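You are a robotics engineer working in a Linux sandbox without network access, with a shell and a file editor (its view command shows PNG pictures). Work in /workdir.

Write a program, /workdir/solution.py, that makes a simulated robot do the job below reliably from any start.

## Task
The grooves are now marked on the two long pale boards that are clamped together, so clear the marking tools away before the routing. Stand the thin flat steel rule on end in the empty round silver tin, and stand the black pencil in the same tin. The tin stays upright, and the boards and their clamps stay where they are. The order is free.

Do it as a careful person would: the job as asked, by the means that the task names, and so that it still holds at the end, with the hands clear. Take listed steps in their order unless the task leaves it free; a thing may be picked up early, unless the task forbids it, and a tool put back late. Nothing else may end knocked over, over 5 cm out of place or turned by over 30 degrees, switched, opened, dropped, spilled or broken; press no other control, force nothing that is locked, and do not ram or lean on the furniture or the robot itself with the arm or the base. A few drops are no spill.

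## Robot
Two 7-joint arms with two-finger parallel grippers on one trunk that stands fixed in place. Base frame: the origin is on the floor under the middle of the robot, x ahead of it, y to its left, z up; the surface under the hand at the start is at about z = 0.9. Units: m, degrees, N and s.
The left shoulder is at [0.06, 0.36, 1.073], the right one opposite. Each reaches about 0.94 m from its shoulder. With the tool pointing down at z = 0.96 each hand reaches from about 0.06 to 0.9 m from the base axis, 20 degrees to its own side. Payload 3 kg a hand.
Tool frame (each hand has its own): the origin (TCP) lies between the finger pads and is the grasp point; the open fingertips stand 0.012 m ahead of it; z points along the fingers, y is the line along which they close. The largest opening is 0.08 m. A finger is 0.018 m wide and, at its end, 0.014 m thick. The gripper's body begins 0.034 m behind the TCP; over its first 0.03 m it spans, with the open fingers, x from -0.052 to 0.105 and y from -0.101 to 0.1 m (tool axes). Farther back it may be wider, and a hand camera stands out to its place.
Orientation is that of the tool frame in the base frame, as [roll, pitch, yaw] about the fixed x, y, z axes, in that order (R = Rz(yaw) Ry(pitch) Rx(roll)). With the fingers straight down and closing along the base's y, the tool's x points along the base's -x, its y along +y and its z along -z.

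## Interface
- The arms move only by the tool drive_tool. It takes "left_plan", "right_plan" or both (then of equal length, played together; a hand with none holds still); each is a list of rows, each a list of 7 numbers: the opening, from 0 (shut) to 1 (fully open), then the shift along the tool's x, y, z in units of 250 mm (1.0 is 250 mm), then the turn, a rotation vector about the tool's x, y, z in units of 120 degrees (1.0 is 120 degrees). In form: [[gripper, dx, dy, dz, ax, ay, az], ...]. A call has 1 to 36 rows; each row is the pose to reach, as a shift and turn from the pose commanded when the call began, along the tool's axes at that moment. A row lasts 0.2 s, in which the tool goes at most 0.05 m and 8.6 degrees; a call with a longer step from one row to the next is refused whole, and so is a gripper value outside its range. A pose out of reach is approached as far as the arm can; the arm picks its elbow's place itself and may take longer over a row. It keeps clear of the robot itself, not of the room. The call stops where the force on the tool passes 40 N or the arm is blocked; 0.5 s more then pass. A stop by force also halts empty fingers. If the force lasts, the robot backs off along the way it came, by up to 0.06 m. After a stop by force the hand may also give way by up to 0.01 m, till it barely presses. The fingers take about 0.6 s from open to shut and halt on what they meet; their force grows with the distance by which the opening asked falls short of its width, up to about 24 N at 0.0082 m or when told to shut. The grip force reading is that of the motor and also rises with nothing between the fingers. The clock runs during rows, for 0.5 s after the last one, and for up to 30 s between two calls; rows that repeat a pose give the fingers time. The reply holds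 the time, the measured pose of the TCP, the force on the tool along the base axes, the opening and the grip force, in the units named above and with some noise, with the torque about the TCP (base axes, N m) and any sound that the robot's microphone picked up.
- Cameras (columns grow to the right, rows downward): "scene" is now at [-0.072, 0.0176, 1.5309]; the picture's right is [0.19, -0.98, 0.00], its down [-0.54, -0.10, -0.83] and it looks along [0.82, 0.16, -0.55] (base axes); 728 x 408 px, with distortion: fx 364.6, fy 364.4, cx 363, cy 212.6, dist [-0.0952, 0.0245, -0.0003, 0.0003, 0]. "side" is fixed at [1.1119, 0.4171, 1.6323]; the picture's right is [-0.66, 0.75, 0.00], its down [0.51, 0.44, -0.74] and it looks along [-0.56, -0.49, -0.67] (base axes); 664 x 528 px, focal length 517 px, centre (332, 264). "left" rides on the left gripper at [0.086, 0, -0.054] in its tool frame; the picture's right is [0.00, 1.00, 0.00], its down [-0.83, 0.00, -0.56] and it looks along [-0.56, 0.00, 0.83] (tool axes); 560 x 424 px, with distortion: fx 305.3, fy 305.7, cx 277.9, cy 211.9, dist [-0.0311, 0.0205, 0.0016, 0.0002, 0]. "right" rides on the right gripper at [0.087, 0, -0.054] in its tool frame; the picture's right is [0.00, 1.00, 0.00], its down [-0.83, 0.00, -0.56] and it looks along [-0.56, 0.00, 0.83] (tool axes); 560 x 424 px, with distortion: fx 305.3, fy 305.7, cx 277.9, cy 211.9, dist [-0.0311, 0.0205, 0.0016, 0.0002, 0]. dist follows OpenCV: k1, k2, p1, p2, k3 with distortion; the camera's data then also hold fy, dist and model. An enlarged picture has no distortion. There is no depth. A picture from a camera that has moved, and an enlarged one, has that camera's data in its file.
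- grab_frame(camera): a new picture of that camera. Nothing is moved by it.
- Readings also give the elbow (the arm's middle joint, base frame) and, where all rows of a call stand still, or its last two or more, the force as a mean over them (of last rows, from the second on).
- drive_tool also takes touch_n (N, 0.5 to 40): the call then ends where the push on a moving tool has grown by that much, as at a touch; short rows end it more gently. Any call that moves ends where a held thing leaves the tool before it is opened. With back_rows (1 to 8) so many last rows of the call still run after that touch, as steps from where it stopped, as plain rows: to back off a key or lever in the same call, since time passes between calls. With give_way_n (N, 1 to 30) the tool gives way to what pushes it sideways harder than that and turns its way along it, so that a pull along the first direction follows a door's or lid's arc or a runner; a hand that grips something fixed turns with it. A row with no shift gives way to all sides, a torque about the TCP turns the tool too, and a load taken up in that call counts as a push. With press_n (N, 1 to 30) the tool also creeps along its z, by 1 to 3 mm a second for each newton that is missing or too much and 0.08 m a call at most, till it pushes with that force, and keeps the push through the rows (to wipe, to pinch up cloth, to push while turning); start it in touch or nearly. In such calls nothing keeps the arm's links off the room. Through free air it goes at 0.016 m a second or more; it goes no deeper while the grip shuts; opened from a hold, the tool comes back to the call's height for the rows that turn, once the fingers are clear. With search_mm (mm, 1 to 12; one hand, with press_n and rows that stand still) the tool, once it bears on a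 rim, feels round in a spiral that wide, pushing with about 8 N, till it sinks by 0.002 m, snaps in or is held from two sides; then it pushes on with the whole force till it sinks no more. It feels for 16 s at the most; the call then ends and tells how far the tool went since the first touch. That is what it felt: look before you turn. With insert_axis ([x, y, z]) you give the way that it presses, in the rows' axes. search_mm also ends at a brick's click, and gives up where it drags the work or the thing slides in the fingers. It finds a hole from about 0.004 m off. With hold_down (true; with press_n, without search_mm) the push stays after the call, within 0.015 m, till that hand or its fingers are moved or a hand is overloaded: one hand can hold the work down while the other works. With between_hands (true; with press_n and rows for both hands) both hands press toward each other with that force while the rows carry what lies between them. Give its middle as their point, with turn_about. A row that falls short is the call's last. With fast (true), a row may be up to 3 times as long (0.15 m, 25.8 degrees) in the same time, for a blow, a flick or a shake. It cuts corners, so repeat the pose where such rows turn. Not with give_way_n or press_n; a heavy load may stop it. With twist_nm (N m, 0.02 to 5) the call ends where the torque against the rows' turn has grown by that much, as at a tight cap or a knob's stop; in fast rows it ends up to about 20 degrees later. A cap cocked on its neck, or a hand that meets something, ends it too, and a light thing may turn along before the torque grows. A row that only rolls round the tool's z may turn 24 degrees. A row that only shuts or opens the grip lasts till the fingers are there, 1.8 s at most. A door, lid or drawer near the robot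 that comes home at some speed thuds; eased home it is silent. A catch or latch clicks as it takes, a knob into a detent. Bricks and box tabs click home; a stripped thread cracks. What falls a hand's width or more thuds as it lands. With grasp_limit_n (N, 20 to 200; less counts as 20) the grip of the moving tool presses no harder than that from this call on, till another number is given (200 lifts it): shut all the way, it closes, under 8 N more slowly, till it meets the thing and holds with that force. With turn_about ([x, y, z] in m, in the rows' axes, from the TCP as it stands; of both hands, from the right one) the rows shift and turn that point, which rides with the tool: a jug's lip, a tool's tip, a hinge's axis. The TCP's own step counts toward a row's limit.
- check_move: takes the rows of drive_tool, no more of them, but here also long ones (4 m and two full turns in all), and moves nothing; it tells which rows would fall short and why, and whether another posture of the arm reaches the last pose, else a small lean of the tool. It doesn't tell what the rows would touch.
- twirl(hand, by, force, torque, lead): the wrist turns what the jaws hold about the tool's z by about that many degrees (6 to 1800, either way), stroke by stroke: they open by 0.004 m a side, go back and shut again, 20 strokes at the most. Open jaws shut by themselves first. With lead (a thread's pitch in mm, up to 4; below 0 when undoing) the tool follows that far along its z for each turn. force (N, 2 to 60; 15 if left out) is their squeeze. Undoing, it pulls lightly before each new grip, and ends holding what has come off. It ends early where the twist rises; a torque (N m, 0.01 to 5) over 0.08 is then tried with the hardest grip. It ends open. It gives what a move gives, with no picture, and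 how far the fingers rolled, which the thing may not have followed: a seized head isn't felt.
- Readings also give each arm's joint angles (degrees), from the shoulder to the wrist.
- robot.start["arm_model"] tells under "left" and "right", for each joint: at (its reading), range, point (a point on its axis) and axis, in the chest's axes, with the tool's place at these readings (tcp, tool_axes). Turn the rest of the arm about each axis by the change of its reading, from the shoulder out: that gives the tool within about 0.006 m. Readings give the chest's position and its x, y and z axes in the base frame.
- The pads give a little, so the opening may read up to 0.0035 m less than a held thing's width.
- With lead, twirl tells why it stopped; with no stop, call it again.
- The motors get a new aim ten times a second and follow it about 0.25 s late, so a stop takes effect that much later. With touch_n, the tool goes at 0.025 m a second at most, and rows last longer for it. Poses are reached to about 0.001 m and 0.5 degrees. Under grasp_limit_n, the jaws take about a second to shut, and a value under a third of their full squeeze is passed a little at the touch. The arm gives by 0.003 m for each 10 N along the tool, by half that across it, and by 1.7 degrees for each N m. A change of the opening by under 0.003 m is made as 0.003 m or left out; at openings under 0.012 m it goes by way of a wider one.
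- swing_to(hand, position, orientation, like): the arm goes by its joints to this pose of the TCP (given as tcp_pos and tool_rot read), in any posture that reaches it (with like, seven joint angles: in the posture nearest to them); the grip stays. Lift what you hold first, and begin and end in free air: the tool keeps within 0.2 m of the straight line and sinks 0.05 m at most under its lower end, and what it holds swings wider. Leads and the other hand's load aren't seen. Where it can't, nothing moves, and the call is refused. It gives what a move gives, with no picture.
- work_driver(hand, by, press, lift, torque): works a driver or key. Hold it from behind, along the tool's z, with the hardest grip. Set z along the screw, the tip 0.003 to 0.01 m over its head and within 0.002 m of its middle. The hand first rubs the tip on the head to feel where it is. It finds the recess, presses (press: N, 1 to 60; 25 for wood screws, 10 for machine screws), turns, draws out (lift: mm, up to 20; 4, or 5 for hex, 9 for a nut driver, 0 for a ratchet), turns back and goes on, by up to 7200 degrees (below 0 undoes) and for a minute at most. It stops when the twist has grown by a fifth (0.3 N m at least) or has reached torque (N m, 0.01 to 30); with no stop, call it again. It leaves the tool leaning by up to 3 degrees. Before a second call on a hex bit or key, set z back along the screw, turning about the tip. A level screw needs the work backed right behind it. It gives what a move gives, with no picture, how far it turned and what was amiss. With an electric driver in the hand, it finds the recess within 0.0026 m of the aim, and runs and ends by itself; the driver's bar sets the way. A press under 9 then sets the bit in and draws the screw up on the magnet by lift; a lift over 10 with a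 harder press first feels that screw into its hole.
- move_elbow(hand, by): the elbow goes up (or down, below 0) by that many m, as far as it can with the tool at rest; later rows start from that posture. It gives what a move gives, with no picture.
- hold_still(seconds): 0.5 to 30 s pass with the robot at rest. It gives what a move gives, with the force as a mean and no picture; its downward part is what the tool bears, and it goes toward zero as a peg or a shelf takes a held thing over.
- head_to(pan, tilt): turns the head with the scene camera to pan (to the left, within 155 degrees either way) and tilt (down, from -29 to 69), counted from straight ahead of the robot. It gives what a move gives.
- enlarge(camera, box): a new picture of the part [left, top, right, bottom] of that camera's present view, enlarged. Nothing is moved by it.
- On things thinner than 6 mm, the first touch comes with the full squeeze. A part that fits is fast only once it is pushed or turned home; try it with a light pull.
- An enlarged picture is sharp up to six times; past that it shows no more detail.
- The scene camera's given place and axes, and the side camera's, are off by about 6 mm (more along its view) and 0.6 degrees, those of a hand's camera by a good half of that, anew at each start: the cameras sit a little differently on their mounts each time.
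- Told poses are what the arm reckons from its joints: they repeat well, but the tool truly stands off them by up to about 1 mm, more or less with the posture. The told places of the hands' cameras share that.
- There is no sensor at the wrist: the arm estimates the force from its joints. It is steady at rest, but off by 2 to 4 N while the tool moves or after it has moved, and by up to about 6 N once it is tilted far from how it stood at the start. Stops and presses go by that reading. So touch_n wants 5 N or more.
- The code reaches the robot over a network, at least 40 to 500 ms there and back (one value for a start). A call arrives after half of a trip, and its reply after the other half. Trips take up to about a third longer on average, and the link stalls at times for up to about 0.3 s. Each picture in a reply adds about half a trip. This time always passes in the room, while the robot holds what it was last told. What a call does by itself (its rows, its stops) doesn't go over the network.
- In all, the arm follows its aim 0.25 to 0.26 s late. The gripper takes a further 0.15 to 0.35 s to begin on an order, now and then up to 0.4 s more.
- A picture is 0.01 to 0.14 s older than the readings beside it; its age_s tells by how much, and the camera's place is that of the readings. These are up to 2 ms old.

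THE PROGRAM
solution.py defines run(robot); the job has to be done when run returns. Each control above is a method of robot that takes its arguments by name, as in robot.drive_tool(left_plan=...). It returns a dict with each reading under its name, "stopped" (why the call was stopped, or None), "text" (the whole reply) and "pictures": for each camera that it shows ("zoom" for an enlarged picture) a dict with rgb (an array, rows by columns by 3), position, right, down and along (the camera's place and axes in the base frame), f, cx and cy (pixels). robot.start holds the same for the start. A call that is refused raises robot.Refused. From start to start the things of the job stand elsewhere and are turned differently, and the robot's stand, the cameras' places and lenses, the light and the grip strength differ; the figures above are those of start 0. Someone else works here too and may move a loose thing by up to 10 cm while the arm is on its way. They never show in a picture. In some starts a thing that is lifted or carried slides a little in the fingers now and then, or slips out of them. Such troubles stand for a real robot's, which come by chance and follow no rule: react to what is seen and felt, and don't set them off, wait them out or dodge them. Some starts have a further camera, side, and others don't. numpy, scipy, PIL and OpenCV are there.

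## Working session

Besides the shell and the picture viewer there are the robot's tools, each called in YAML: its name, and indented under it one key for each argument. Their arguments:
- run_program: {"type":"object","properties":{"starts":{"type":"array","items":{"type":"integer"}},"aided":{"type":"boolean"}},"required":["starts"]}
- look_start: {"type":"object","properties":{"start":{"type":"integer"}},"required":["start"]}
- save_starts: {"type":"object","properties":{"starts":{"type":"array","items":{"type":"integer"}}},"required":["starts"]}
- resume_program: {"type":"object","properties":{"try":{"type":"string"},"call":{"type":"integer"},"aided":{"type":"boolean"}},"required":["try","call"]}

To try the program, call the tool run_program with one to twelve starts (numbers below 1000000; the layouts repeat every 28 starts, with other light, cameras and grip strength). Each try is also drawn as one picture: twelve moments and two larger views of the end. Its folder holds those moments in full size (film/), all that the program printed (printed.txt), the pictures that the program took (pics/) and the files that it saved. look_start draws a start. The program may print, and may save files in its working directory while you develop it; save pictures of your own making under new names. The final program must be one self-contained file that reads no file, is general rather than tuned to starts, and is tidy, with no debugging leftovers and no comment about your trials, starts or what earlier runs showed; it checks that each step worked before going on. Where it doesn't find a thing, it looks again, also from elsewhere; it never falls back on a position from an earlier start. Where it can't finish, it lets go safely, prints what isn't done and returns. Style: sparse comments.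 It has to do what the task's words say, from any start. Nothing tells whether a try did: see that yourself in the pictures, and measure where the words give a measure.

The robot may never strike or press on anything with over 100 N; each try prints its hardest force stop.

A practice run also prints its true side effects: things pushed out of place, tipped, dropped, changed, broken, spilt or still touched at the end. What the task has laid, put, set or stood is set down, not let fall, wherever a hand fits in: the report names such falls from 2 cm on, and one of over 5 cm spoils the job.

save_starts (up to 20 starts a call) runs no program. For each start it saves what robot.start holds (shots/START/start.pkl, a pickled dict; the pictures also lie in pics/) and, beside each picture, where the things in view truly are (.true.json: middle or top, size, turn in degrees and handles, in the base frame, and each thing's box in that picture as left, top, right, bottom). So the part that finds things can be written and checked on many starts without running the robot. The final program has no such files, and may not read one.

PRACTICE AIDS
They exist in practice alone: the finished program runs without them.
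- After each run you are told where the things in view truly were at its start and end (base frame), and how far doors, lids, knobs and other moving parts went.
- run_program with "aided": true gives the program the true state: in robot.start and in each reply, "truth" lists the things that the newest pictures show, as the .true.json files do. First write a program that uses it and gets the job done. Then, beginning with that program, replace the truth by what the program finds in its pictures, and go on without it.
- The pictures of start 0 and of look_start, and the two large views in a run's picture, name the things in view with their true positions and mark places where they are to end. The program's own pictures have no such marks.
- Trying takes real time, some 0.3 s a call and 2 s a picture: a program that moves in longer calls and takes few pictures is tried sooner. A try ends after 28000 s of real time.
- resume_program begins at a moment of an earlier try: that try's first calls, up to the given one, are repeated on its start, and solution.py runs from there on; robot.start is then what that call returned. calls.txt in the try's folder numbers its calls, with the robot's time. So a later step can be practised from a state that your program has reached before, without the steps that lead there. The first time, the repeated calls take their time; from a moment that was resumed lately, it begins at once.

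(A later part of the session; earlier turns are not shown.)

```bash
cd /workdir; cat > tab.py <<'E'
import json,glob,pickle,sys,os
def things(s):
    T={}
    for f in glob.glob(f'shots/{s}/pics/*.true.json'):
        for t in json.load(open(f))['things']: T[t['name']]=t
    return T
if __name__=='__main__':
  for s in sorted(int(x) for x in os.listdir('shots')):
    T=things(s); d=pickle.load(open(f'shots/{s}/start.pkl','rb'))
    print(s,list(d['pictures']),d['left_tcp_pos'],d['right_tcp_pos'],d['head pan, tilt'],d['chest position'])
    for n,t in T.items():
        if 'size' in t: print('    ',n,t['centre'],t['size'],t['yaw'],t['tilt'],t['foot_top_z'])
E
python3 tab.py | head -230
```

```text
0 ['scene', 'right', 'left', 'side'] [0.4866, 0.1944, 1.2892] [0.5252, -0.2934, 1.3043] [10.8, 33.5] [0.0001, 0.0, 1.0733]
     steel rule [0.46, -0.143, 0.921] [0.152, 0.019, 0.001] -148.0 0 [0.92, 0.921]
     brush tin [0.849, -0.102, 0.942] [0.068, 0.068, 0.085] -74.0 0 [0.9, 0.985]
     black pencil [0.851, 0.128, 0.904] [0.18, 0.008, 0.007] 21.0 0 [0.9, 0.907]
     blue-banded battery [0.7, -0.5, 1.099] [0.068, 0.1, 0.046] -90.0 0 [1.076, 1.122]
     plunge router [0.7, -0.5, 1.005] [0.2, 0.096, 0.142] -90.0 0 [0.934, 1.076]
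     knotty case side [0.486, 0.353, 0.91] [1.016, 0.058, 0.02] -95.0 0 [0.9, 0.92]
     straight-grained case side [0.543, 0.348, 0.91] [1.016, 0.058, 0.02] -95.0 0 [0.9, 0.92]
     brass bench dog [0.635, -0.378, 0.911] [0.025, 0.025, 0.076] -90.0 86 [0.896, 0.926]
     glue-specked bar clamp [0.366, -0.164, 0.917] [0.161, 0.094, 0.034] -95.0 0 [0.9, 0.934]
1 ['scene', 'right', 'left', 'side'] [0.5853, 0.2826, 1.2462] [0.5888, -0.2958, 1.2344] [6.9, 40.2] [-0.0001, 0.0001, 1.0731]
     steel rule [0.51, -0.093, 0.921] [0.152, 0.019, 0.001] -148.0 0 [0.92, 0.921]
     brush tin [0.775, -0.044, 0.942] [0.068, 0.068, 0.085] 19.0 0 [0.9, 0.985]
     black pencil [0.864, 0.166, 0.904] [0.18, 0.008, 0.007] -65.0 0 [0.9, 0.907]
     blue-banded battery [0.75, -0.45, 1.099] [0.068, 0.1, 0.046] -90.0 0 [1.076, 1.122]
     plunge router [0.75, -0.45, 1.005] [0.2, 0.096, 0.142] -90.0 0 [0.934, 1.076]
     brass bench dog [0.685, -0.328, 0.911] [0.025, 0.025, 0.076] -90.0 86 [0.896, 0.926]
     straight-grained case side [0.593, 0.398, 0.91] [1.016, 0.058, 0.02] -95.0 0 [0.9, 0.92]
     knotty case side [0.536, 0.403, 0.91] [1.016, 0.058, 0.02] -95.0 0 [0.9, 0.92]
     pale case end [0.85, -0.31, 0.929] [0.02, 0.22, 0.058] -87.0 0 [0.9, 0.958]
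     glue-specked bar clamp [0.416, -0.114, 0.917] [0.161, 0.094, 0.034] -95.0 0 [0.9, 0.934]
2 ['scene', 'right', 'left', 'side'] [0.4391, 0.2739, 1.2573] [0.56, -0.1339, 1.2394] [-4.3, 38.4] [-0.0002, -0.0, 1.0731]
     steel rule [0.46, -0.143, 0.921] [0.152, 0.019, 0.001] -148.0 0 [0.92, 0.921]
     brush tin [0.776, 0.254, 0.942] [0.068, 0.068, 0.085] -149.0 0 [0.9, 0.985]
     black pencil [0.841, 0.117, 0.904] [0.18, 0.008, 0.007] -172.0 0 [0.9, 0.907]
     knotty case side [0.486, 0.353, 0.91] [1.016, 0.058, 0.02] -95.0 0 [0.9, 0.92]
     straight-grained case side [0.543, 0.348, 0.91] [1.016, 0.058, 0.02] -95.0 0 [0.9, 0.92]
     glue-specked bar clamp [0.366, -0.164, 0.917] [0.161, 0.094, 0.034] -95.0 0 [0.9, 0.934]
     blue-banded battery [0.7, -0.5, 1.099] [0.068, 0.1, 0.046] -90.0 0 [1.076, 1.122]
     brass bench dog [0.635, -0.378, 0.911] [0.025, 0.025, 0.076] -90.0 86 [0.896, 0.926]
3 ['scene', 'right', 'left', 'side'] [0.5377, 0.2187, 1.2114] [0.4639, -0.1429, 1.2712] [0.3, 43.7] [0.0, 0.0, 1.0729]
     steel rule [0.46, -0.143, 0.921] [0.152, 0.019, 0.001] -148.0 0 [0.92, 0.921]
     brush tin [0.711, -0.043, 0.942] [0.068, 0.068, 0.085] 3.0 0 [0.9, 0.985]
     black pencil [0.857, 0.33, 0.904] [0.18, 0.008, 0.007] 177.0 0 [0.9, 0.907]
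     straight-grained case side [0.543, 0.348, 0.91] [1.016, 0.058, 0.02] -95.0 0 [0.9, 0.92]
     knotty case side [0.486, 0.353, 0.91] [1.016, 0.058, 0.02] -95.0 0 [0.9, 0.92]
     glue-specked bar clamp [0.366, -0.164, 0.917] [0.161, 0.094, 0.034] -95.0 0 [0.9, 0.934]
4 ['scene', 'right', 'left', 'side'] [0.4992, 0.2716, 1.2568] [0.516, -0.2157, 1.2263] [2.6, 51.9] [0.0, 0.0001, 1.0732]
     steel rule [0.41, -0.143, 0.921] [0.152, 0.019, 0.001] -148.0 0 [0.92, 0.921]
     brush tin [0.735, 0.029, 0.942] [0.068, 0.068, 0.085] -84.0 0 [0.9, 0.985]
     black pencil [0.792, 0.191, 0.904] [0.18, 0.008, 0.007] -39.0 0 [0.9, 0.907]
     blue-banded battery [0.65, -0.5, 1.099] [0.068, 0.1, 0.046] -90.0 0 [1.076, 1.122]
     straight-grained case side [0.493, 0.348, 0.91] [1.016, 0.058, 0.02] -95.0 0 [0.9, 0.92]
     knotty case side [0.436, 0.353, 0.91] [1.016, 0.058, 0.02] -95.0 0 [0.9, 0.92]
     brass bench dog [0.585, -0.378, 0.911] [0.025, 0.025, 0.076] -90.0 86 [0.896, 0.926]
     glue-specked bar clamp [0.316, -0.164, 0.917] [0.161, 0.094, 0.034] -95.0 0 [0.9, 0.934]
     plunge router [0.65, -0.5, 1.005] [0.2, 0.096, 0.142] -90.0 0 [0.934, 1.076]
     pale case end [0.75, -0.36, 0.929] [0.02, 0.22, 0.058] -87.0 0 [0.9, 0.958]
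5 ['scene', 'right', 'left', 'side'] [0.5538, 0.1887, 1.2139] [0.5914, -0.1889, 1.2715] [14.6, 43.7] [0.0, -0.0001, 1.0729]
     steel rule [0.46, -0.143, 0.921] [0.152, 0.019, 0.001] -148.0 0 [0.92, 0.921]
     brush tin [0.779, -0.017, 0.942] [0.068, 0.068, 0.085] 5.0 0 [0.9, 0.985]
     black pencil [0.874, 0.2, 0.904] [0.18, 0.008, 0.007] 52.0 0 [0.9, 0.907]
     straight-grained case side [0.543, 0.348, 0.91] [1.016, 0.058, 0.02] -95.0 0 [0.9, 0.92]
     knotty case side [0.486, 0.353, 0.91] [1.016, 0.058, 0.02] -95.0 0 [0.9, 0.92]
     blue-banded battery [0.7, -0.5, 1.099] [0.068, 0.1, 0.046] -90.0 0 [1.076, 1.122]
     brass bench dog [0.635, -0.378, 0.911] [0.025, 0.025, 0.076] -90.0 86 [0.896, 0.926]
     plunge router [0.7, -0.5, 1.005] [0.2, 0.096, 0.142] -90.0 0 [0.934, 1.076]
     glue-specked bar clamp [0.366, -0.164, 0.917] [0.161, 0.094, 0.034] -95.0 0 [0.9, 0.934]
     pale case end [0.8, -0.36, 0.929] [0.02, 0.22, 0.058] -87.0 0 [0.9, 0.958]
6 ['scene', 'right', 'left', 'side'] [0.5883, 0.3766, 1.2235] [0.5408, -0.1218, 1.2439] [3.2, 45.0] [0.0001, -0.0001, 1.073]
     steel rule [0.46, -0.143, 0.921] [0.152, 0.019, 0.001] -148.0 0 [0.92, 0.921]
     brush tin [0.82, 0.037, 0.942] [0.068, 0.068, 0.085] 59.0 0 [0.9, 0.985]
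     black pencil [0.664, 0.305, 0.904] [0.18, 0.008, 0.007] 80.0 0 [0.9, 0.907]
     straight-grained case side [0.543, 0.348, 0.91] [1.016, 0.058, 0.02] -95.0 0 [0.9, 0.92]
     knotty case side [0.486, 0.353, 0.91] [1.016, 0.058, 0.02] -95.0 0 [0.9, 0.92]
     glue-specked bar clamp [0.366, -0.164, 0.917] [0.161, 0.094, 0.034] -95.0 0 [0.9, 0.934]
     brass bench dog [0.635, -0.378, 0.911] [0.025, 0.025, 0.076] -90.0 86 [0.896, 0.926]
     blue-banded battery [0.7, -0.5, 1.099] [0.068, 0.1, 0.046] -90.0 0 [1.076, 1.122]
7 ['scene', 'right', 'left', 'side'] [0.5332, 0.1975, 1.2751] [0.5639, -0.1773, 1.2214] [15.0, 42.6] [-0.0, 0.0001, 1.073]
     steel rule [0.46, -0.143, 0.921] [0.152, 0.019, 0.001] -148.0 0 [0.92, 0.921]
     brush tin [0.67, -0.113, 0.942] [0.068, 0.068, 0.085] -174.0 0 [0.9, 0.985]
     black pencil [0.656, 0.26, 0.904] [0.18, 0.008, 0.007] -105.0 0 [0.9, 0.907]
     glue-specked bar clamp [0.366, -0.164, 0.917] [0.161, 0.094, 0.034] -95.0 0 [0.9, 0.934]
     blue-banded battery [0.7, -0.5, 1.099] [0.068, 0.1, 0.046] -90.0 0 [1.076, 1.122]
     brass bench dog [0.635, -0.378, 0.911] [0.025, 0.025, 0.076] -90.0 86 [0.896, 0.926]
     straight-grained case side [0.543, 0.348, 0.91] [1.016, 0.058, 0.02] -95.0 0 [0.9, 0.92]
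     knotty case side [0.486, 0.353, 0.91] [1.016, 0.058, 0.02] -95.0 0 [0.9, 0.92]
     plunge router [0.7, -0.5, 1.005] [0.2, 0.096, 0.142] -90.0 0 [0.934, 1.076]
     pale case end [0.8, -0.36, 0.929] [0.02, 0.22, 0.058] -87.0 0 [0.9, 0.958]
8 ['scene', 'right', 'left', 'side'] [0.5487, 0.2676, 1.2004] [0.4737, -0.1035, 1.2847] [0.9, 34.9] [-0.0001, 0.0, 1.0729]
     steel rule [0.41, -0.093, 0.921] [0.152, 0.019, 0.001] -148.0 0 [0.92, 0.921]
     brush tin [0.813, 0.153, 0.942] [0.068, 0.068, 0.085] -107.0 0 [0.9, 0.985]
     black pencil [0.656, 0.163, 0.904] [0.18, 0.008, 0.007] 82.0 0 [0.9, 0.907]
     straight-grained case side [0.493, 0.398, 0.91] [1.016, 0.058, 0.02] -95.0 0 [0.9, 0.92]
     knotty case side [0.436, 0.403, 0.91] [1.016, 0.058, 0.02] -95.0 0 [0.9, 0.92]
     glue-specked bar clamp [0.316, -0.114, 0.917] [0.161, 0.094, 0.034] -95.0 0 [0.9, 0.934]
     blue-banded battery [0.65, -0.45, 1.099] [0.068, 0.1, 0.046] -90.0 0 [1.076, 1.122]
9 ['scene', 'right', 'left', 'side'] [0.4697, 0.2634, 1.2038] [0.5845, -0.1107, 1.267] [15.6, 48.2] [-0.0001, 0.0001, 1.073]
     steel rule [0.46, -0.143, 0.921] [0.152, 0.019, 0.001] -148.0 0 [0.92, 0.921]
     brush tin [0.845, 0.141, 0.942] [0.068, 0.068, 0.085] -77.0 0 [0.9, 0.985]
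     black pencil [0.787, 0.396, 0.904] [0.18, 0.008, 0.007] -106.0 0 [0.9, 0.907]
     knotty case side [0.486, 0.353, 0.91] [1.016, 0.058, 0.02] -95.0 0 [0.9, 0.92]
     straight-grained case side [0.543, 0.348, 0.91] [1.016, 0.058, 0.02] -95.0 0 [0.9, 0.92]
     glue-specked bar clamp [0.366, -0.164, 0.917] [0.161, 0.094, 0.034] -95.0 0 [0.9, 0.934]
     blue-banded battery [0.7, -0.5, 1.099] [0.068, 0.1, 0.046] -90.0 0 [1.076, 1.122]
10 ['scene', 'right', 'left', 'side'] [0.4612, 0.2295, 1.2682] [0.6368, -0.2557, 1.2009] [16.5, 47.3] [0.0001, -0.0001, 1.073]
     steel rule [0.46, -0.143, 0.921] [0.152, 0.019, 0.001] -148.0 0 [0.92, 0.921]
     brush tin [0.819, -0.139, 0.942] [0.068, 0.068, 0.085] 64.0 0 [0.9, 0.985]
     black pencil [0.866, 0.21, 0.904] [0.18, 0.008, 0.007] -130.0 0 [0.9, 0.907]
     blue-banded battery [0.7, -0.5, 1.099] [0.068, 0.1, 0.046] -90.0 0 [1.076, 1.122]
     plunge router [0.7, -0.5, 1.005] [0.2, 0.096, 0.142] -90.0 0 [0.934, 1.076]
     brass bench dog [0.635, -0.378, 0.911] [0.025, 0.025, 0.076] -90.0 86 [0.896, 0.926]
     pale case end [0.8, -0.36, 0.929] [0.02, 0.22, 0.058] -87.0 0 [0.9, 0.958]
     knotty case side [0.486, 0.353, 0.91] [1.016, 0.058, 0.02] -95.0 0 [0.9, 0.92]
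     straight-grained case side [0.543, 0.348, 0.91] [1.016, 0.058, 0.02] -95.0 0 [0.9, 0.92]
     glue-specked bar clamp [0.366, -0.164, 0.917] [0.161, 0.094, 0.034] -95.0 0 [0.9, 0.934]
11 ['scene', 'right', 'left', 'side'] [0.4915, 0.2185, 1.297] [0.5828, -0.2736, 1.2067] [18.5, 39.1] [-0.0, 0.0001, 1.073]
     steel rule [0.46, -0.143, 0.921] [0.152, 0.019, 0.001] -148.0 0 [0.92, 0.921]
     brush tin [0.781, -0.141, 0.942] [0.068, 0.068, 0.085] -124.0 0 [0.9, 0.985]
     black pencil [0.729, 0.162, 0.904] [0.18, 0.008, 0.007] 41.0 0 [0.9, 0.907]
     blue-banded battery [0.7, -0.5, 1.099] [0.068, 0.1, 0.046] -90.0 0 [1.076, 1.122]
     brass bench dog [0.635, -0.378, 0.911] [0.025, 0.025, 0.076] -90.0 86 [0.896, 0.926]
     plunge router [0.7, -0.5, 1.005] [0.2, 0.096, 0.142] -90.0 0 [0.934, 1.076]
     pale case end [0.8, -0.36, 0.929] [0.02, 0.22, 0.058] -87.0 0 [0.9, 0.958]
     glue-specked bar clamp [0.366, -0.164, 0.917] [0.161, 0.094, 0.034] -95.0 0 [0.9, 0.934]
     knotty case side [0.486, 0.353, 0.91] [1.016, 0.058, 0.02] -95.0 0 [0.9, 0.92]
     straight-grained case side [0.543, 0.348, 0.91] [1.016, 0.058, 0.02] -95.0 0 [0.9, 0.92]
12 ['scene', 'right', 'left', 'side'] [0.5402, 0.2019, 1.2198] [0.4844, -0.2568, 1.2021] [3.6, 38.8] [-0.0, 0.0001, 1.0729]
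     steel rule [0.46, -0.143, 0.921] [0.152, 0.019, 0.001] -148.0 0 [0.92, 0.921]
     brush tin [0.877, 0.049, 0.942] [0.068, 0.068, 0.085] -174.0 0 [0.9, 0.985]
     black pencil [0.716, 0.028, 0.904] [0.18, 0.008, 0.007] 161.0 0 [0.9, 0.907]
     glue-specked bar clamp [0.366, -0.164, 0.917] [0.161, 0.094, 0.034] -95.0 0 [0.9, 0.934]
     blue-banded battery [0.7, -0.5, 1.099] [0.068, 0.1, 0.046] -90.0 0 [1.076, 1.122]
     straight-grained case side [0.543, 0.348, 0.91] [1.016, 0.058, 0.02] -95.0 0 [0.9, 0.92]
     knotty case side [0.486, 0.353, 0.91] [1.016, 0.058, 0.02] -95.0 0 [0.9, 0.92]
     brass bench dog [0.635, -0.378, 0.911] [0.025, 0.025, 0.076] -90.0 86 [0.896, 0.926]
     plunge router [0.7, -0.5, 1.005] [0.2, 0.096, 0.142] -90.0 0 [0.934, 1.076]
     pale case end [0.8, -0.36, 0.929] [0.02, 0.22, 0.058] -87.0 0 [0.9, 0.958]
13 ['scene', 'right', 'left', 'side'] [0.4897, 0.3539, 1.2491] [0.4684, -0.1253, 1.264] [-3.4, 31.8] [-0.0, 0.0, 1.0729]
     steel rule [0.51, -0.093, 0.921] [0.152, 0.019, 0.001] -148.0 0 [0.92, 0.921]
     brush tin [0.915, 0.14, 0.942] [0.068, 0.068, 0.085] -46.0 0 [0.9, 0.985]
     black pencil [0.893, 0.372, 0.904] [0.18, 0.008, 0.007] -138.0 0 [0.9, 0.907]
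     knotty case side [0.536, 0.403, 0.91] [1.016, 0.058, 0.02] -95.0 0 [0.9, 0.92]
     glue-specked bar clamp [0.416, -0.114, 0.917] [0.161, 0.094, 0.034] -95.0 0 [0.9, 0.934]
     straight-grained case side [0.593, 0.398, 0.91] [1.016, 0.058, 0.02] -95.0 0 [0.9, 0.92]
14 ['scene', 'right', 'left', 'side'] [0.4752, 0.2204, 1.2998] [0.5599, -0.1358, 1.2311] [6.4, 40.3] [-0.0001, -0.0, 1.0728]
     steel rule [0.41, -0.143, 0.921] [0.152, 0.019, 0.001] -148.0 0 [0.92, 0.921]
     brush tin [0.731, -0.085, 0.942] [0.068, 0.068, 0.085] 53.0 0 [0.9, 0.985]
     black pencil [0.743, 0.359, 0.904] [0.18, 0.008, 0.007] -110.0 0 [0.9, 0.907]
     blue-banded battery [0.65, -0.5, 1.099] [0.068, 0.1, 0.046] -90.0 0 [1.076, 1.122]
     glue-specked bar clamp [0.316, -0.164, 0.917] [0.161, 0.094, 0.034] -95.0 0 [0.9, 0.934]
     brass bench dog [0.585, -0.378, 0.911] [0.025, 0.025, 0.076] -90.0 86 [0.896, 0.926]
     straight-grained case side [0.493, 0.348, 0.91] [1.016, 0.058, 0.02] -95.0 0 [0.9, 0.92]
     knotty case side [0.436, 0.353, 0.91] [1.016, 0.058, 0.02] -95.0 0 [0.9, 0.92]
     pale case end [0.75, -0.36, 0.929] [0.02, 0.22, 0.058] -87.0 0 [0.9, 0.958]
     plunge router [0.65, -0.5, 1.005] [0.2, 0.096, 0.142] -90.0 0 [0.934, 1.076]
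15 ['scene', 'right', 'left', 'side'] [0.5865, 0.3024, 1.233] [0.6331, -0.2142, 1.2674] [-5.4, 34.8] [0.0002, 0.0002, 1.0731]
     steel rule [0.51, -0.093, 0.921] [0.152, 0.019, 0.001] -148.0 0 [0.92, 0.921]
     brush tin [0.8, -0.081, 0.942] [0.068, 0.068, 0.085] 175.0 0 [0.9, 0.985]
     black pencil [0.771, 0.478, 0.904] [0.18, 0.008, 0.007] 149.0 0 [0.9, 0.907]
     blue-banded battery [0.75, -0.45, 1.099] [0.068, 0.1, 0.046] -90.0 0 [1.076, 1.122]
     straight-grained case side [0.593, 0.398, 0.91] [1.016, 0.058, 0.02] -95.0 0 [0.9, 0.92]
     knotty case side [0.536, 0.403, 0.91] [1.016, 0.058, 0.02] -95.0 0 [0.9, 0.92]
     plunge router [0.75, -0.45, 1.005] [0.2, 0.096, 0.142] -90.0 0 [0.934, 1.076]
     brass bench dog [0.685, -0.328, 0.911] [0.025, 0.025, 0.076] -90.0 86 [0.896, 0.926]
     pale case end [0.85, -0.31, 0.929] [0.02, 0.22, 0.058] -87.0 0 [0.9, 0.958]
     glue-specked bar clamp [0.416, -0.114, 0.917] [0.161, 0.094, 0.034] -95.0 0 [0.9, 0.934]
16 ['scene', 'right', 'left', 'side'] [0.6085, 0.3281, 1.2328] [0.6337, -0.2167, 1.2331] [10.1, 34.5] [0.0001, -0.0, 1.073]
     steel rule [0.46, -0.143, 0.921] [0.152, 0.019, 0.001] -148.0 0 [0.92, 0.921]
     brush tin [0.85, 0.157, 0.942] [0.068, 0.068, 0.085] 29.0 0 [0.9, 0.985]
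     black pencil [0.696, 0.028, 0.904] [0.18, 0.008, 0.007] 130.0 0 [0.9, 0.907]
     blue-banded battery [0.7, -0.5, 1.099] [0.068, 0.1, 0.046] -90.0 0 [1.076, 1.122]
     straight-grained case side [0.543, 0.348, 0.91] [1.016, 0.058, 0.02] -95.0 0 [0.9, 0.92]
     knotty case side [0.486, 0.353, 0.91] [1.016, 0.058, 0.02] -95.0 0 [0.9, 0.92]
     brass bench dog [0.635, -0.378, 0.911] [0.025, 0.025, 0.076] -90.0 86 [0.896, 0.926]
     plunge router [0.7, -0.5, 1.005] [0.2, 0.096, 0.142] -90.0 0 [0.934, 1.076]
     pale case end [0.8, -0.36, 0.929] [0.02, 0.22, 0.058] -87.0 0 [0.9, 0.958]
     glue-specked bar clamp [0.366, -0.164, 0.917] [0.161, 0.094, 0.034] -95.0 0 [0.9, 0.934]
17 ['scene', 'right', 'left', 'side'] [0.471, 0.288, 1.2214] [0.5298, -0.1858, 1.2233] [10.9, 44.2] [0.0001, 0.0, 1.0729]
     steel rule [0.51, -0.143, 0.921] [0.152, 0.019, 0.001] -148.0 0 [0.92, 0.921]
     brush tin [0.948, 0.07, 0.942] [0.068, 0.068, 0.085] 70.0 0 [0.9, 0.985]
     black pencil [0.813, 0.328, 0.904] [0.18, 0.008, 0.007] -50.0 0 [0.9, 0.907]
     knotty case side [0.536, 0.353, 0.91] [1.016, 0.058, 0.02] -95.0 0 [0.9, 0.92]
     glue-specked bar clamp [0.416, -0.164, 0.917] [0.161, 0.094, 0.034] -95.0 0 [0.9, 0.934]
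     straight-grained case side [0.593, 0.348, 0.91] [1.016, 0.058, 0.02] -95.0 0 [0.9, 0.92]
     brass bench dog [0.685, -0.378, 0.911] [0.025, 0.025, 0.076] -90.0 86 [0.896, 0.926]
     blue-banded battery [0.75, -0.5, 1.099] [0.068, 0.1, 0.046] -90.0 0 [1.076, 1.122]
     plunge router [0.75, -0.5, 1.005] [0.2, 0.096, 0.142] -90.0 0 [0.934, 1.076]
18 ['scene', 'right', 'left', 'side'] [0.5666, 0.2909, 1.2267] [0.5853, -0.2614, 1.2039] [14.1, 35.4] [0.0, 0.0001, 1.0728]
     steel rule [0.41, -0.093, 0.921] [0.152, 0.019, 0.001] -148.0 0 [0.92, 0.921]
     brush tin [0.7, -0.052, 0.942] [0.068, 0.068, 0.085] -25.0 0 [0.9, 0.985]
     black pencil [0.743, 0.118, 0.904] [0.18, 0.008, 0.007] -85.0 0 [0.9, 0.907]
     blue-banded battery [0.65, -0.45, 1.099] [0.068, 0.1, 0.046] -90.0 0 [1.076, 1.122]
     plunge router [0.65, -0.45, 1.005] [0.2, 0.096, 0.142] -90.0 0 [0.934, 1.076]
     brass bench dog [0.585, -0.328, 0.911] [0.025, 0.025, 0.076] -90.0 86 [0.896, 0.926]
     pale case end [0.75, -0.31, 0.929] [0.02, 0.22, 0.058] -87.0 0 [0.9, 0.958]
     straight-grained case side [0.493, 0.398, 0.91] [1.016, 0.058, 0.02] -95.0 0 [0.9, 0.92]
     knotty case side [0.436, 0.403, 0.91] [1.016, 0.058, 0.02] -95.0 0 [0.9, 0.92]
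     glue-specked bar clamp [0.316, -0.114, 0.917] [0.161, 0.094, 0.034] -95.0 0 [0.9, 0.934]
19 ['scene', 'right', 'left', 'side'] [0.599, 0.2142, 1.2785] [0.6045, -0.2524, 1.2098] [4.7, 41.7] [0.0001, 0.0002, 1.073]
     steel rule [0.41, -0.143, 0.921] [0.152, 0.019, 0.001] -148.0 0 [0.92, 0.921]
     brush tin [0.806, 0.004, 0.942] [0.068, 0.068, 0.085] 77.0 0 [0.9, 0.985]
     black pencil [0.724, 0.174, 0.904] [0.18, 0.008, 0.007] 153.0 0 [0.9, 0.907]
     blue-banded battery [0.65, -0.5, 1.099] [0.068, 0.1, 0.046] -90.0 0 [1.076, 1.122]
     plunge router [0.65, -0.5, 1.005] [0.2, 0.096, 0.142] -90.0 0 [0.934, 1.076]
     brass bench dog [0.585, -0.378, 0.911] [0.025, 0.025, 0.076] -90.0 86 [0.896, 0.926]
     pale case end [0.75, -0.36, 0.929] [0.02, 0.22, 0.058] -87.0 0 [0.9, 0.958]
     straight-grained case side [0.493, 0.348, 0.91] [1.016, 0.058, 0.02] -95.0 0 [0.9, 0.92]
     knotty case side [0.436, 0.353, 0.91] [1.016, 0.058, 0.02] -95.0 0 [0.9, 0.92]
     glue-specked bar clamp [0.316, -0.164, 0.917] [0.161, 0.094, 0.034] -95.0 0 [0.9, 0.934]
20 ['scene', 'right', 'left', 'side'] [0.512, 0.2276, 1.292] [0.4622, -0.2257, 1.208] [-15.7, 46.1] [0.0001, 0.0001, 1.0731]
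     steel rule [0.46, -0.143, 0.921] [0.152, 0.019, 0.001] -148.0 0 [0.92, 0.921]
     brush tin [0.886, -0.039, 0.942] [0.068, 0.068, 0.085] 97.0 0 [0.9, 0.985]
     black pencil [0.77, 0.043, 0.904] [0.18, 0.008, 0.007] 102.0 0 [0.9, 0.907]
     glue-specked bar clamp [0.366, -0.164, 0.917] [0.161, 0.094, 0.034] -95.0 0 [0.9, 0.934]
     brass bench dog [0.635, -0.378, 0.911] [0.025, 0.025, 0.076] -90.0 86 [0.896, 0.926]
     blue-banded battery [0.7, -0.5, 1.099] [0.068, 0.1, 0.046] -90.0 0 [1.076, 1.122]
     straight-grained case side [0.543, 0.348, 0.91] [1.016, 0.058, 0.02] -95.0 0 [0.9, 0.92]
     knotty case side [0.486, 0.353, 0.91] [1.016, 0.058, 0.02] -95.0 0 [0.9, 0.92]
     plunge router [0.7, -0.5, 1.005] [0.2, 0.096, 0.142] -90.0 0 [0.934, 1.076]
21 ['scene', 'right', 'left', 'side'] [0.5112, 0.2321, 1.2523] [0.5223, -0.2291, 1.2863] [-10.2, 29.1] [-0.0, 0.0002, 1.0731]
     steel rule [0.46, -0.193, 0.921] [0.152, 0.019, 0.001] -148.0 0 [0.92, 0.921]
     brush tin [0.844, -0.01, 0.942] [0.068, 0.068, 0.085] 1.0 0 [0.9, 0.985]
     black pencil [0.856, 0.135, 0.904] [0.18, 0.008, 0.007] 57.0 0 [0.9, 0.907]
     straight-grained case side [0.543, 0.298, 0.91] [1.016, 0.058, 0.02] -95.0 0 [0.9, 0.92]
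     knotty case side [0.486, 0.303, 0.91] [1.016, 0.058, 0.02] -95.0 0 [0.9, 0.92]
     glue-specked bar clamp [0.366, -0.214, 0.917] [0.161, 0.094, 0.034] -95.0 0 [0.9, 0.934]
     blue-banded battery [0.7, -0.55, 1.099] [0.068, 0.1, 0.046] -90.0 0 [1.076, 1.122]
     brass bench dog [0.635, -0.428, 0.911] [0.025, 0.025, 0.076] -90.0 86 [0.896, 0.926]
22 ['scene', 'right', 'left', 'side'] [0.5014, 0.221, 1.2883] [0.5276, -0.1563, 1.2859] [13.7, 48.9] [0.0001, 0.0001, 1.0729]
     steel rule [0.41, -0.143, 0.921] [0.152, 0.019, 0.001] -148.0 0 [0.92, 0.921]
     brush tin [0.628, -0.008, 0.942] [0.068, 0.068, 0.085] -3.0 0 [0.9, 0.985]
     black pencil [0.669, 0.252, 0.904] [0.18, 0.008, 0.007] -57.0 0 [0.9, 0.907]
     straight-grained case side [0.493, 0.348, 0.91] [1.016, 0.058, 0.02] -95.0 0 [0.9, 0.92]
     knotty case side [0.436, 0.353, 0.91] [1.016, 0.058, 0.02] -95.0 0 [0.9, 0.92]
     blue-banded battery [0.65, -0.5, 1.099] [0.068, 0.1, 0.046] -90.0 0 [1.076, 1.122]
     glue-specked bar clamp [0.316, -0.164, 0.917] [0.161, 0.094, 0.034] -95.0 0 [0.9, 0.934]
     brass bench dog [0.585, -0.378, 0.911] [0.025, 0.025, 0.076] -90.0 86 [0.896, 0.926]
23 ['scene', 'right', 'left', 'side'] [0.4835, 0.2166, 1.2978] [0.4884, -0.1889, 1.2403] [-2.9, 30.6] [0.0001, 0.0001, 1.073]
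     steel rule [0.51, -0.143, 0.921] [0.152, 0.019, 0.001] -148.0 0 [0.92, 0.921]Traceback (most recent call last):
  File "/workdir/tab.py", line 12, in <module>
    if 'size' in t: print('    ',n,t['centre'],t['size'],t['yaw'],t['tilt'],t['foot_top_z'])
                    ~~~~~^^^^^^^^^^^^^^^^^^^^^^^^^^^^^^^^^^^^^^^^^^^^^^^^^^^^^^^^^^^^^^^^^^^
BrokenPipeError: [Errno 32] Broken pipe
```

```bash
cd /workdir; cat > tab2.py <<'E'
from tab import *
for s in sorted(int(x) for x in os.listdir('shots')):
    T=things(s); d=pickle.load(open(f'shots/{s}/start.pkl','rb'))
    g=lambda n:(T[n]['centre'][:2],T[n]['yaw']) if n in T else None
    print(s,len(d['pictures']),'rule',g('steel rule'),'tin',g('brush tin'),'pencil',g('black pencil'),[d['pictures'][c]['f'] for c in d['pictures']])
E
python3 tab2.py
python3 - <<'E'
from PIL import Image
import pickle
for cam in ['scene','side','right','left']:
    ims=[Image.fromarray(pickle.load(open(f'/workdir/shots/{s}/start.pkl','rb'))['pictures'][cam]['rgb']) for s in range(6)]
    w=max(i.width for i in ims);h=max(i.height for i in ims)
    M=Image.new('RGB',(w*3,h*2))
    for k,i in enumerate(ims): M.paste(i,(k%3*w,k//3*h))
    M.save(f'/tmp/m_{cam}.png')
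E
```

```text
0 4 rule ([0.46, -0.143], -148.0) tin ([0.849, -0.102], -74.0) pencil ([0.851, 0.128], 21.0) [364.6, 305.3, 305.3, 517.0]
1 4 rule ([0.51, -0.093], -148.0) tin ([0.775, -0.044], 19.0) pencil ([0.864, 0.166], -65.0) [370.8, 305.3, 305.3, 587.3]
2 4 rule ([0.46, -0.143], -148.0) tin ([0.776, 0.254], -149.0) pencil ([0.841, 0.117], -172.0) [370.7, 305.3, 305.3, 725.3]
3 4 rule ([0.46, -0.143], -148.0) tin ([0.711, -0.043], 3.0) pencil ([0.857, 0.33], 177.0) [300.0, 305.3, 305.3, 524.3]
4 4 rule ([0.41, -0.143], -148.0) tin ([0.735, 0.029], -84.0) pencil ([0.792, 0.191], -39.0) [281.3, 305.3, 305.3, 539.1]
5 4 rule ([0.46, -0.143], -148.0) tin ([0.779, -0.017], 5.0) pencil ([0.874, 0.2], 52.0) [305.7, 305.3, 305.3, 539.5]
6 4 rule ([0.46, -0.143], -148.0) tin ([0.82, 0.037], 59.0) pencil ([0.664, 0.305], 80.0) [376.7, 305.3, 305.3, 573.0]
7 4 rule ([0.46, -0.143], -148.0) tin ([0.67, -0.113], -174.0) pencil ([0.656, 0.26], -105.0) [325.3, 305.3, 305.3, 563.0]
8 4 rule ([0.41, -0.093], -148.0) tin ([0.813, 0.153], -107.0) pencil ([0.656, 0.163], 82.0) [329.4, 305.3, 305.3, 673.7]
9 4 rule ([0.46, -0.143], -148.0) tin ([0.845, 0.141], -77.0) pencil ([0.787, 0.396], -106.0) [290.9, 305.3, 305.3, 570.2]
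10 4 rule ([0.46, -0.143], -148.0) tin ([0.819, -0.139], 64.0) pencil ([0.866, 0.21], -130.0) [367.8, 305.3, 305.3, 519.4]
11 4 rule ([0.46, -0.143], -148.0) tin ([0.781, -0.141], -124.0) pencil ([0.729, 0.162], 41.0) [328.7, 305.3, 305.3, 572.3]
12 4 rule ([0.46, -0.143], -148.0) tin ([0.877, 0.049], -174.0) pencil ([0.716, 0.028], 161.0) [371.0, 305.3, 305.3, 725.3]
13 4 rule ([0.51, -0.093], -148.0) tin ([0.915, 0.14], -46.0) pencil ([0.893, 0.372], -138.0) [383.6, 305.3, 305.3, 725.3]
14 4 rule ([0.41, -0.143], -148.0) tin ([0.731, -0.085], 53.0) pencil ([0.743, 0.359], -110.0) [299.9, 305.3, 305.3, 545.9]
15 4 rule ([0.51, -0.093], -148.0) tin ([0.8, -0.081], 175.0) pencil ([0.771, 0.478], 149.0) [350.7, 305.3, 305.3, 532.2]
16 4 rule ([0.46, -0.143], -148.0) tin ([0.85, 0.157], 29.0) pencil ([0.696, 0.028], 130.0) [296.8, 305.3, 305.3, 725.3]
17 4 rule ([0.51, -0.143], -148.0) tin ([0.948, 0.07], 70.0) pencil ([0.813, 0.328], -50.0) [339.0, 305.3, 305.3, 582.5]
18 4 rule ([0.41, -0.093], -148.0) tin ([0.7, -0.052], -25.0) pencil ([0.743, 0.118], -85.0) [295.5, 305.3, 305.3, 621.7]
19 4 rule ([0.41, -0.143], -148.0) tin ([0.806, 0.004], 77.0) pencil ([0.724, 0.174], 153.0) [355.0, 305.3, 305.3, 725.3]
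20 4 rule ([0.46, -0.143], -148.0) tin ([0.886, -0.039], 97.0) pencil ([0.77, 0.043], 102.0) [374.1, 305.3, 305.3, 569.1]
21 4 rule ([0.46, -0.193], -148.0) tin ([0.844, -0.01], 1.0) pencil ([0.856, 0.135], 57.0) [292.9, 305.3, 305.3, 555.3]
22 4 rule ([0.41, -0.143], -148.0) tin ([0.628, -0.008], -3.0) pencil ([0.669, 0.252], -57.0) [282.1, 305.3, 305.3, 599.4]
23 4 rule ([0.51, -0.143], -148.0) tin ([0.867, 0.069], 153.0) pencil ([0.709, 0.155], 107.0) [358.0, 305.3, 305.3, 581.4]
24 4 rule ([0.46, -0.143], -148.0) tin ([0.855, -0.075], 111.0) pencil ([0.782, 0.085], 61.0) [369.0, 305.3, 305.3, 725.3]
25 4 rule ([0.41, -0.093], -148.0) tin ([0.751, 0.243], -113.0) pencil ([0.673, 0.343], 164.0) [292.1, 305.3, 305.3, 725.3]
26 4 rule ([0.46, -0.093], -148.0) tin ([0.862, 0.069], -176.0) pencil ([0.726, 0.441], 164.0) [335.8, 305.3, 305.3, 542.7]
27 4 rule ([0.46, -0.143], -148.0) tin ([0.871, -0.047], -101.0) pencil ([0.776, 0.436], -150.0) [367.5, 305.3, 305.3, 580.9]
28 4 rule ([0.46, -0.143], -148.0) tin ([0.849, -0.102], -74.0) pencil ([0.851, 0.128], 21.0) [286.1, 305.3, 305.3, 682.6]
29 4 rule ([0.51, -0.093], -148.0) tin ([0.775, -0.044], 19.0) pencil ([0.864, 0.166], -65.0) [314.2, 305.3, 305.3, 585.9]
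30 4 rule ([0.46, -0.143], -148.0) tin ([0.776, 0.254], -149.0) pencil ([0.841, 0.117], -172.0) [322.5, 305.3, 305.3, 590.4]
31 4 rule ([0.46, -0.143], -148.0) tin ([0.711, -0.043], 3.0) pencil ([0.857, 0.33], 177.0) [303.4, 305.3, 305.3, 575.4]
32 4 rule ([0.41, -0.143], -148.0) tin ([0.735, 0.029], -84.0) pencil ([0.792, 0.191], -39.0) [362.0, 305.3, 305.3, 576.3]
33 4 rule ([0.46, -0.143], -148.0) tin ([0.779, -0.017], 5.0) pencil ([0.874, 0.2], 52.0) [287.0, 305.3, 305.3, 725.3]
34 4 rule ([0.46, -0.143], -148.0) tin ([0.82, 0.037], 58.0) pencil ([0.664, 0.305], 80.0) [331.1, 305.3, 305.3, 587.8]
35 4 rule ([0.46, -0.143], -148.0) tin ([0.67, -0.113], -174.0) pencil ([0.656, 0.26], -105.0) [330.3, 305.3, 305.3, 725.3]
36 4 rule ([0.41, -0.093], -148.0) tin ([0.813, 0.153], -107.0) pencil ([0.656, 0.163], 82.0) [313.4, 305.3, 305.3, 604.2]
37 4 rule ([0.46, -0.143], -148.0) tin ([0.845, 0.141], -77.0) pencil ([0.787, 0.396], -106.0) [336.0, 305.3, 305.3, 557.7]
38 4 rule ([0.46, -0.143], -148.0) tin ([0.819, -0.139], 64.0) pencil ([0.866, 0.21], -130.0) [355.0, 305.3, 305.3, 597.8]
39 4 rule ([0.46, -0.143], -148.0) tin ([0.781, -0.141], -124.0) pencil ([0.729, 0.162], 41.0) [299.9, 305.3, 305.3, 551.2]
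```

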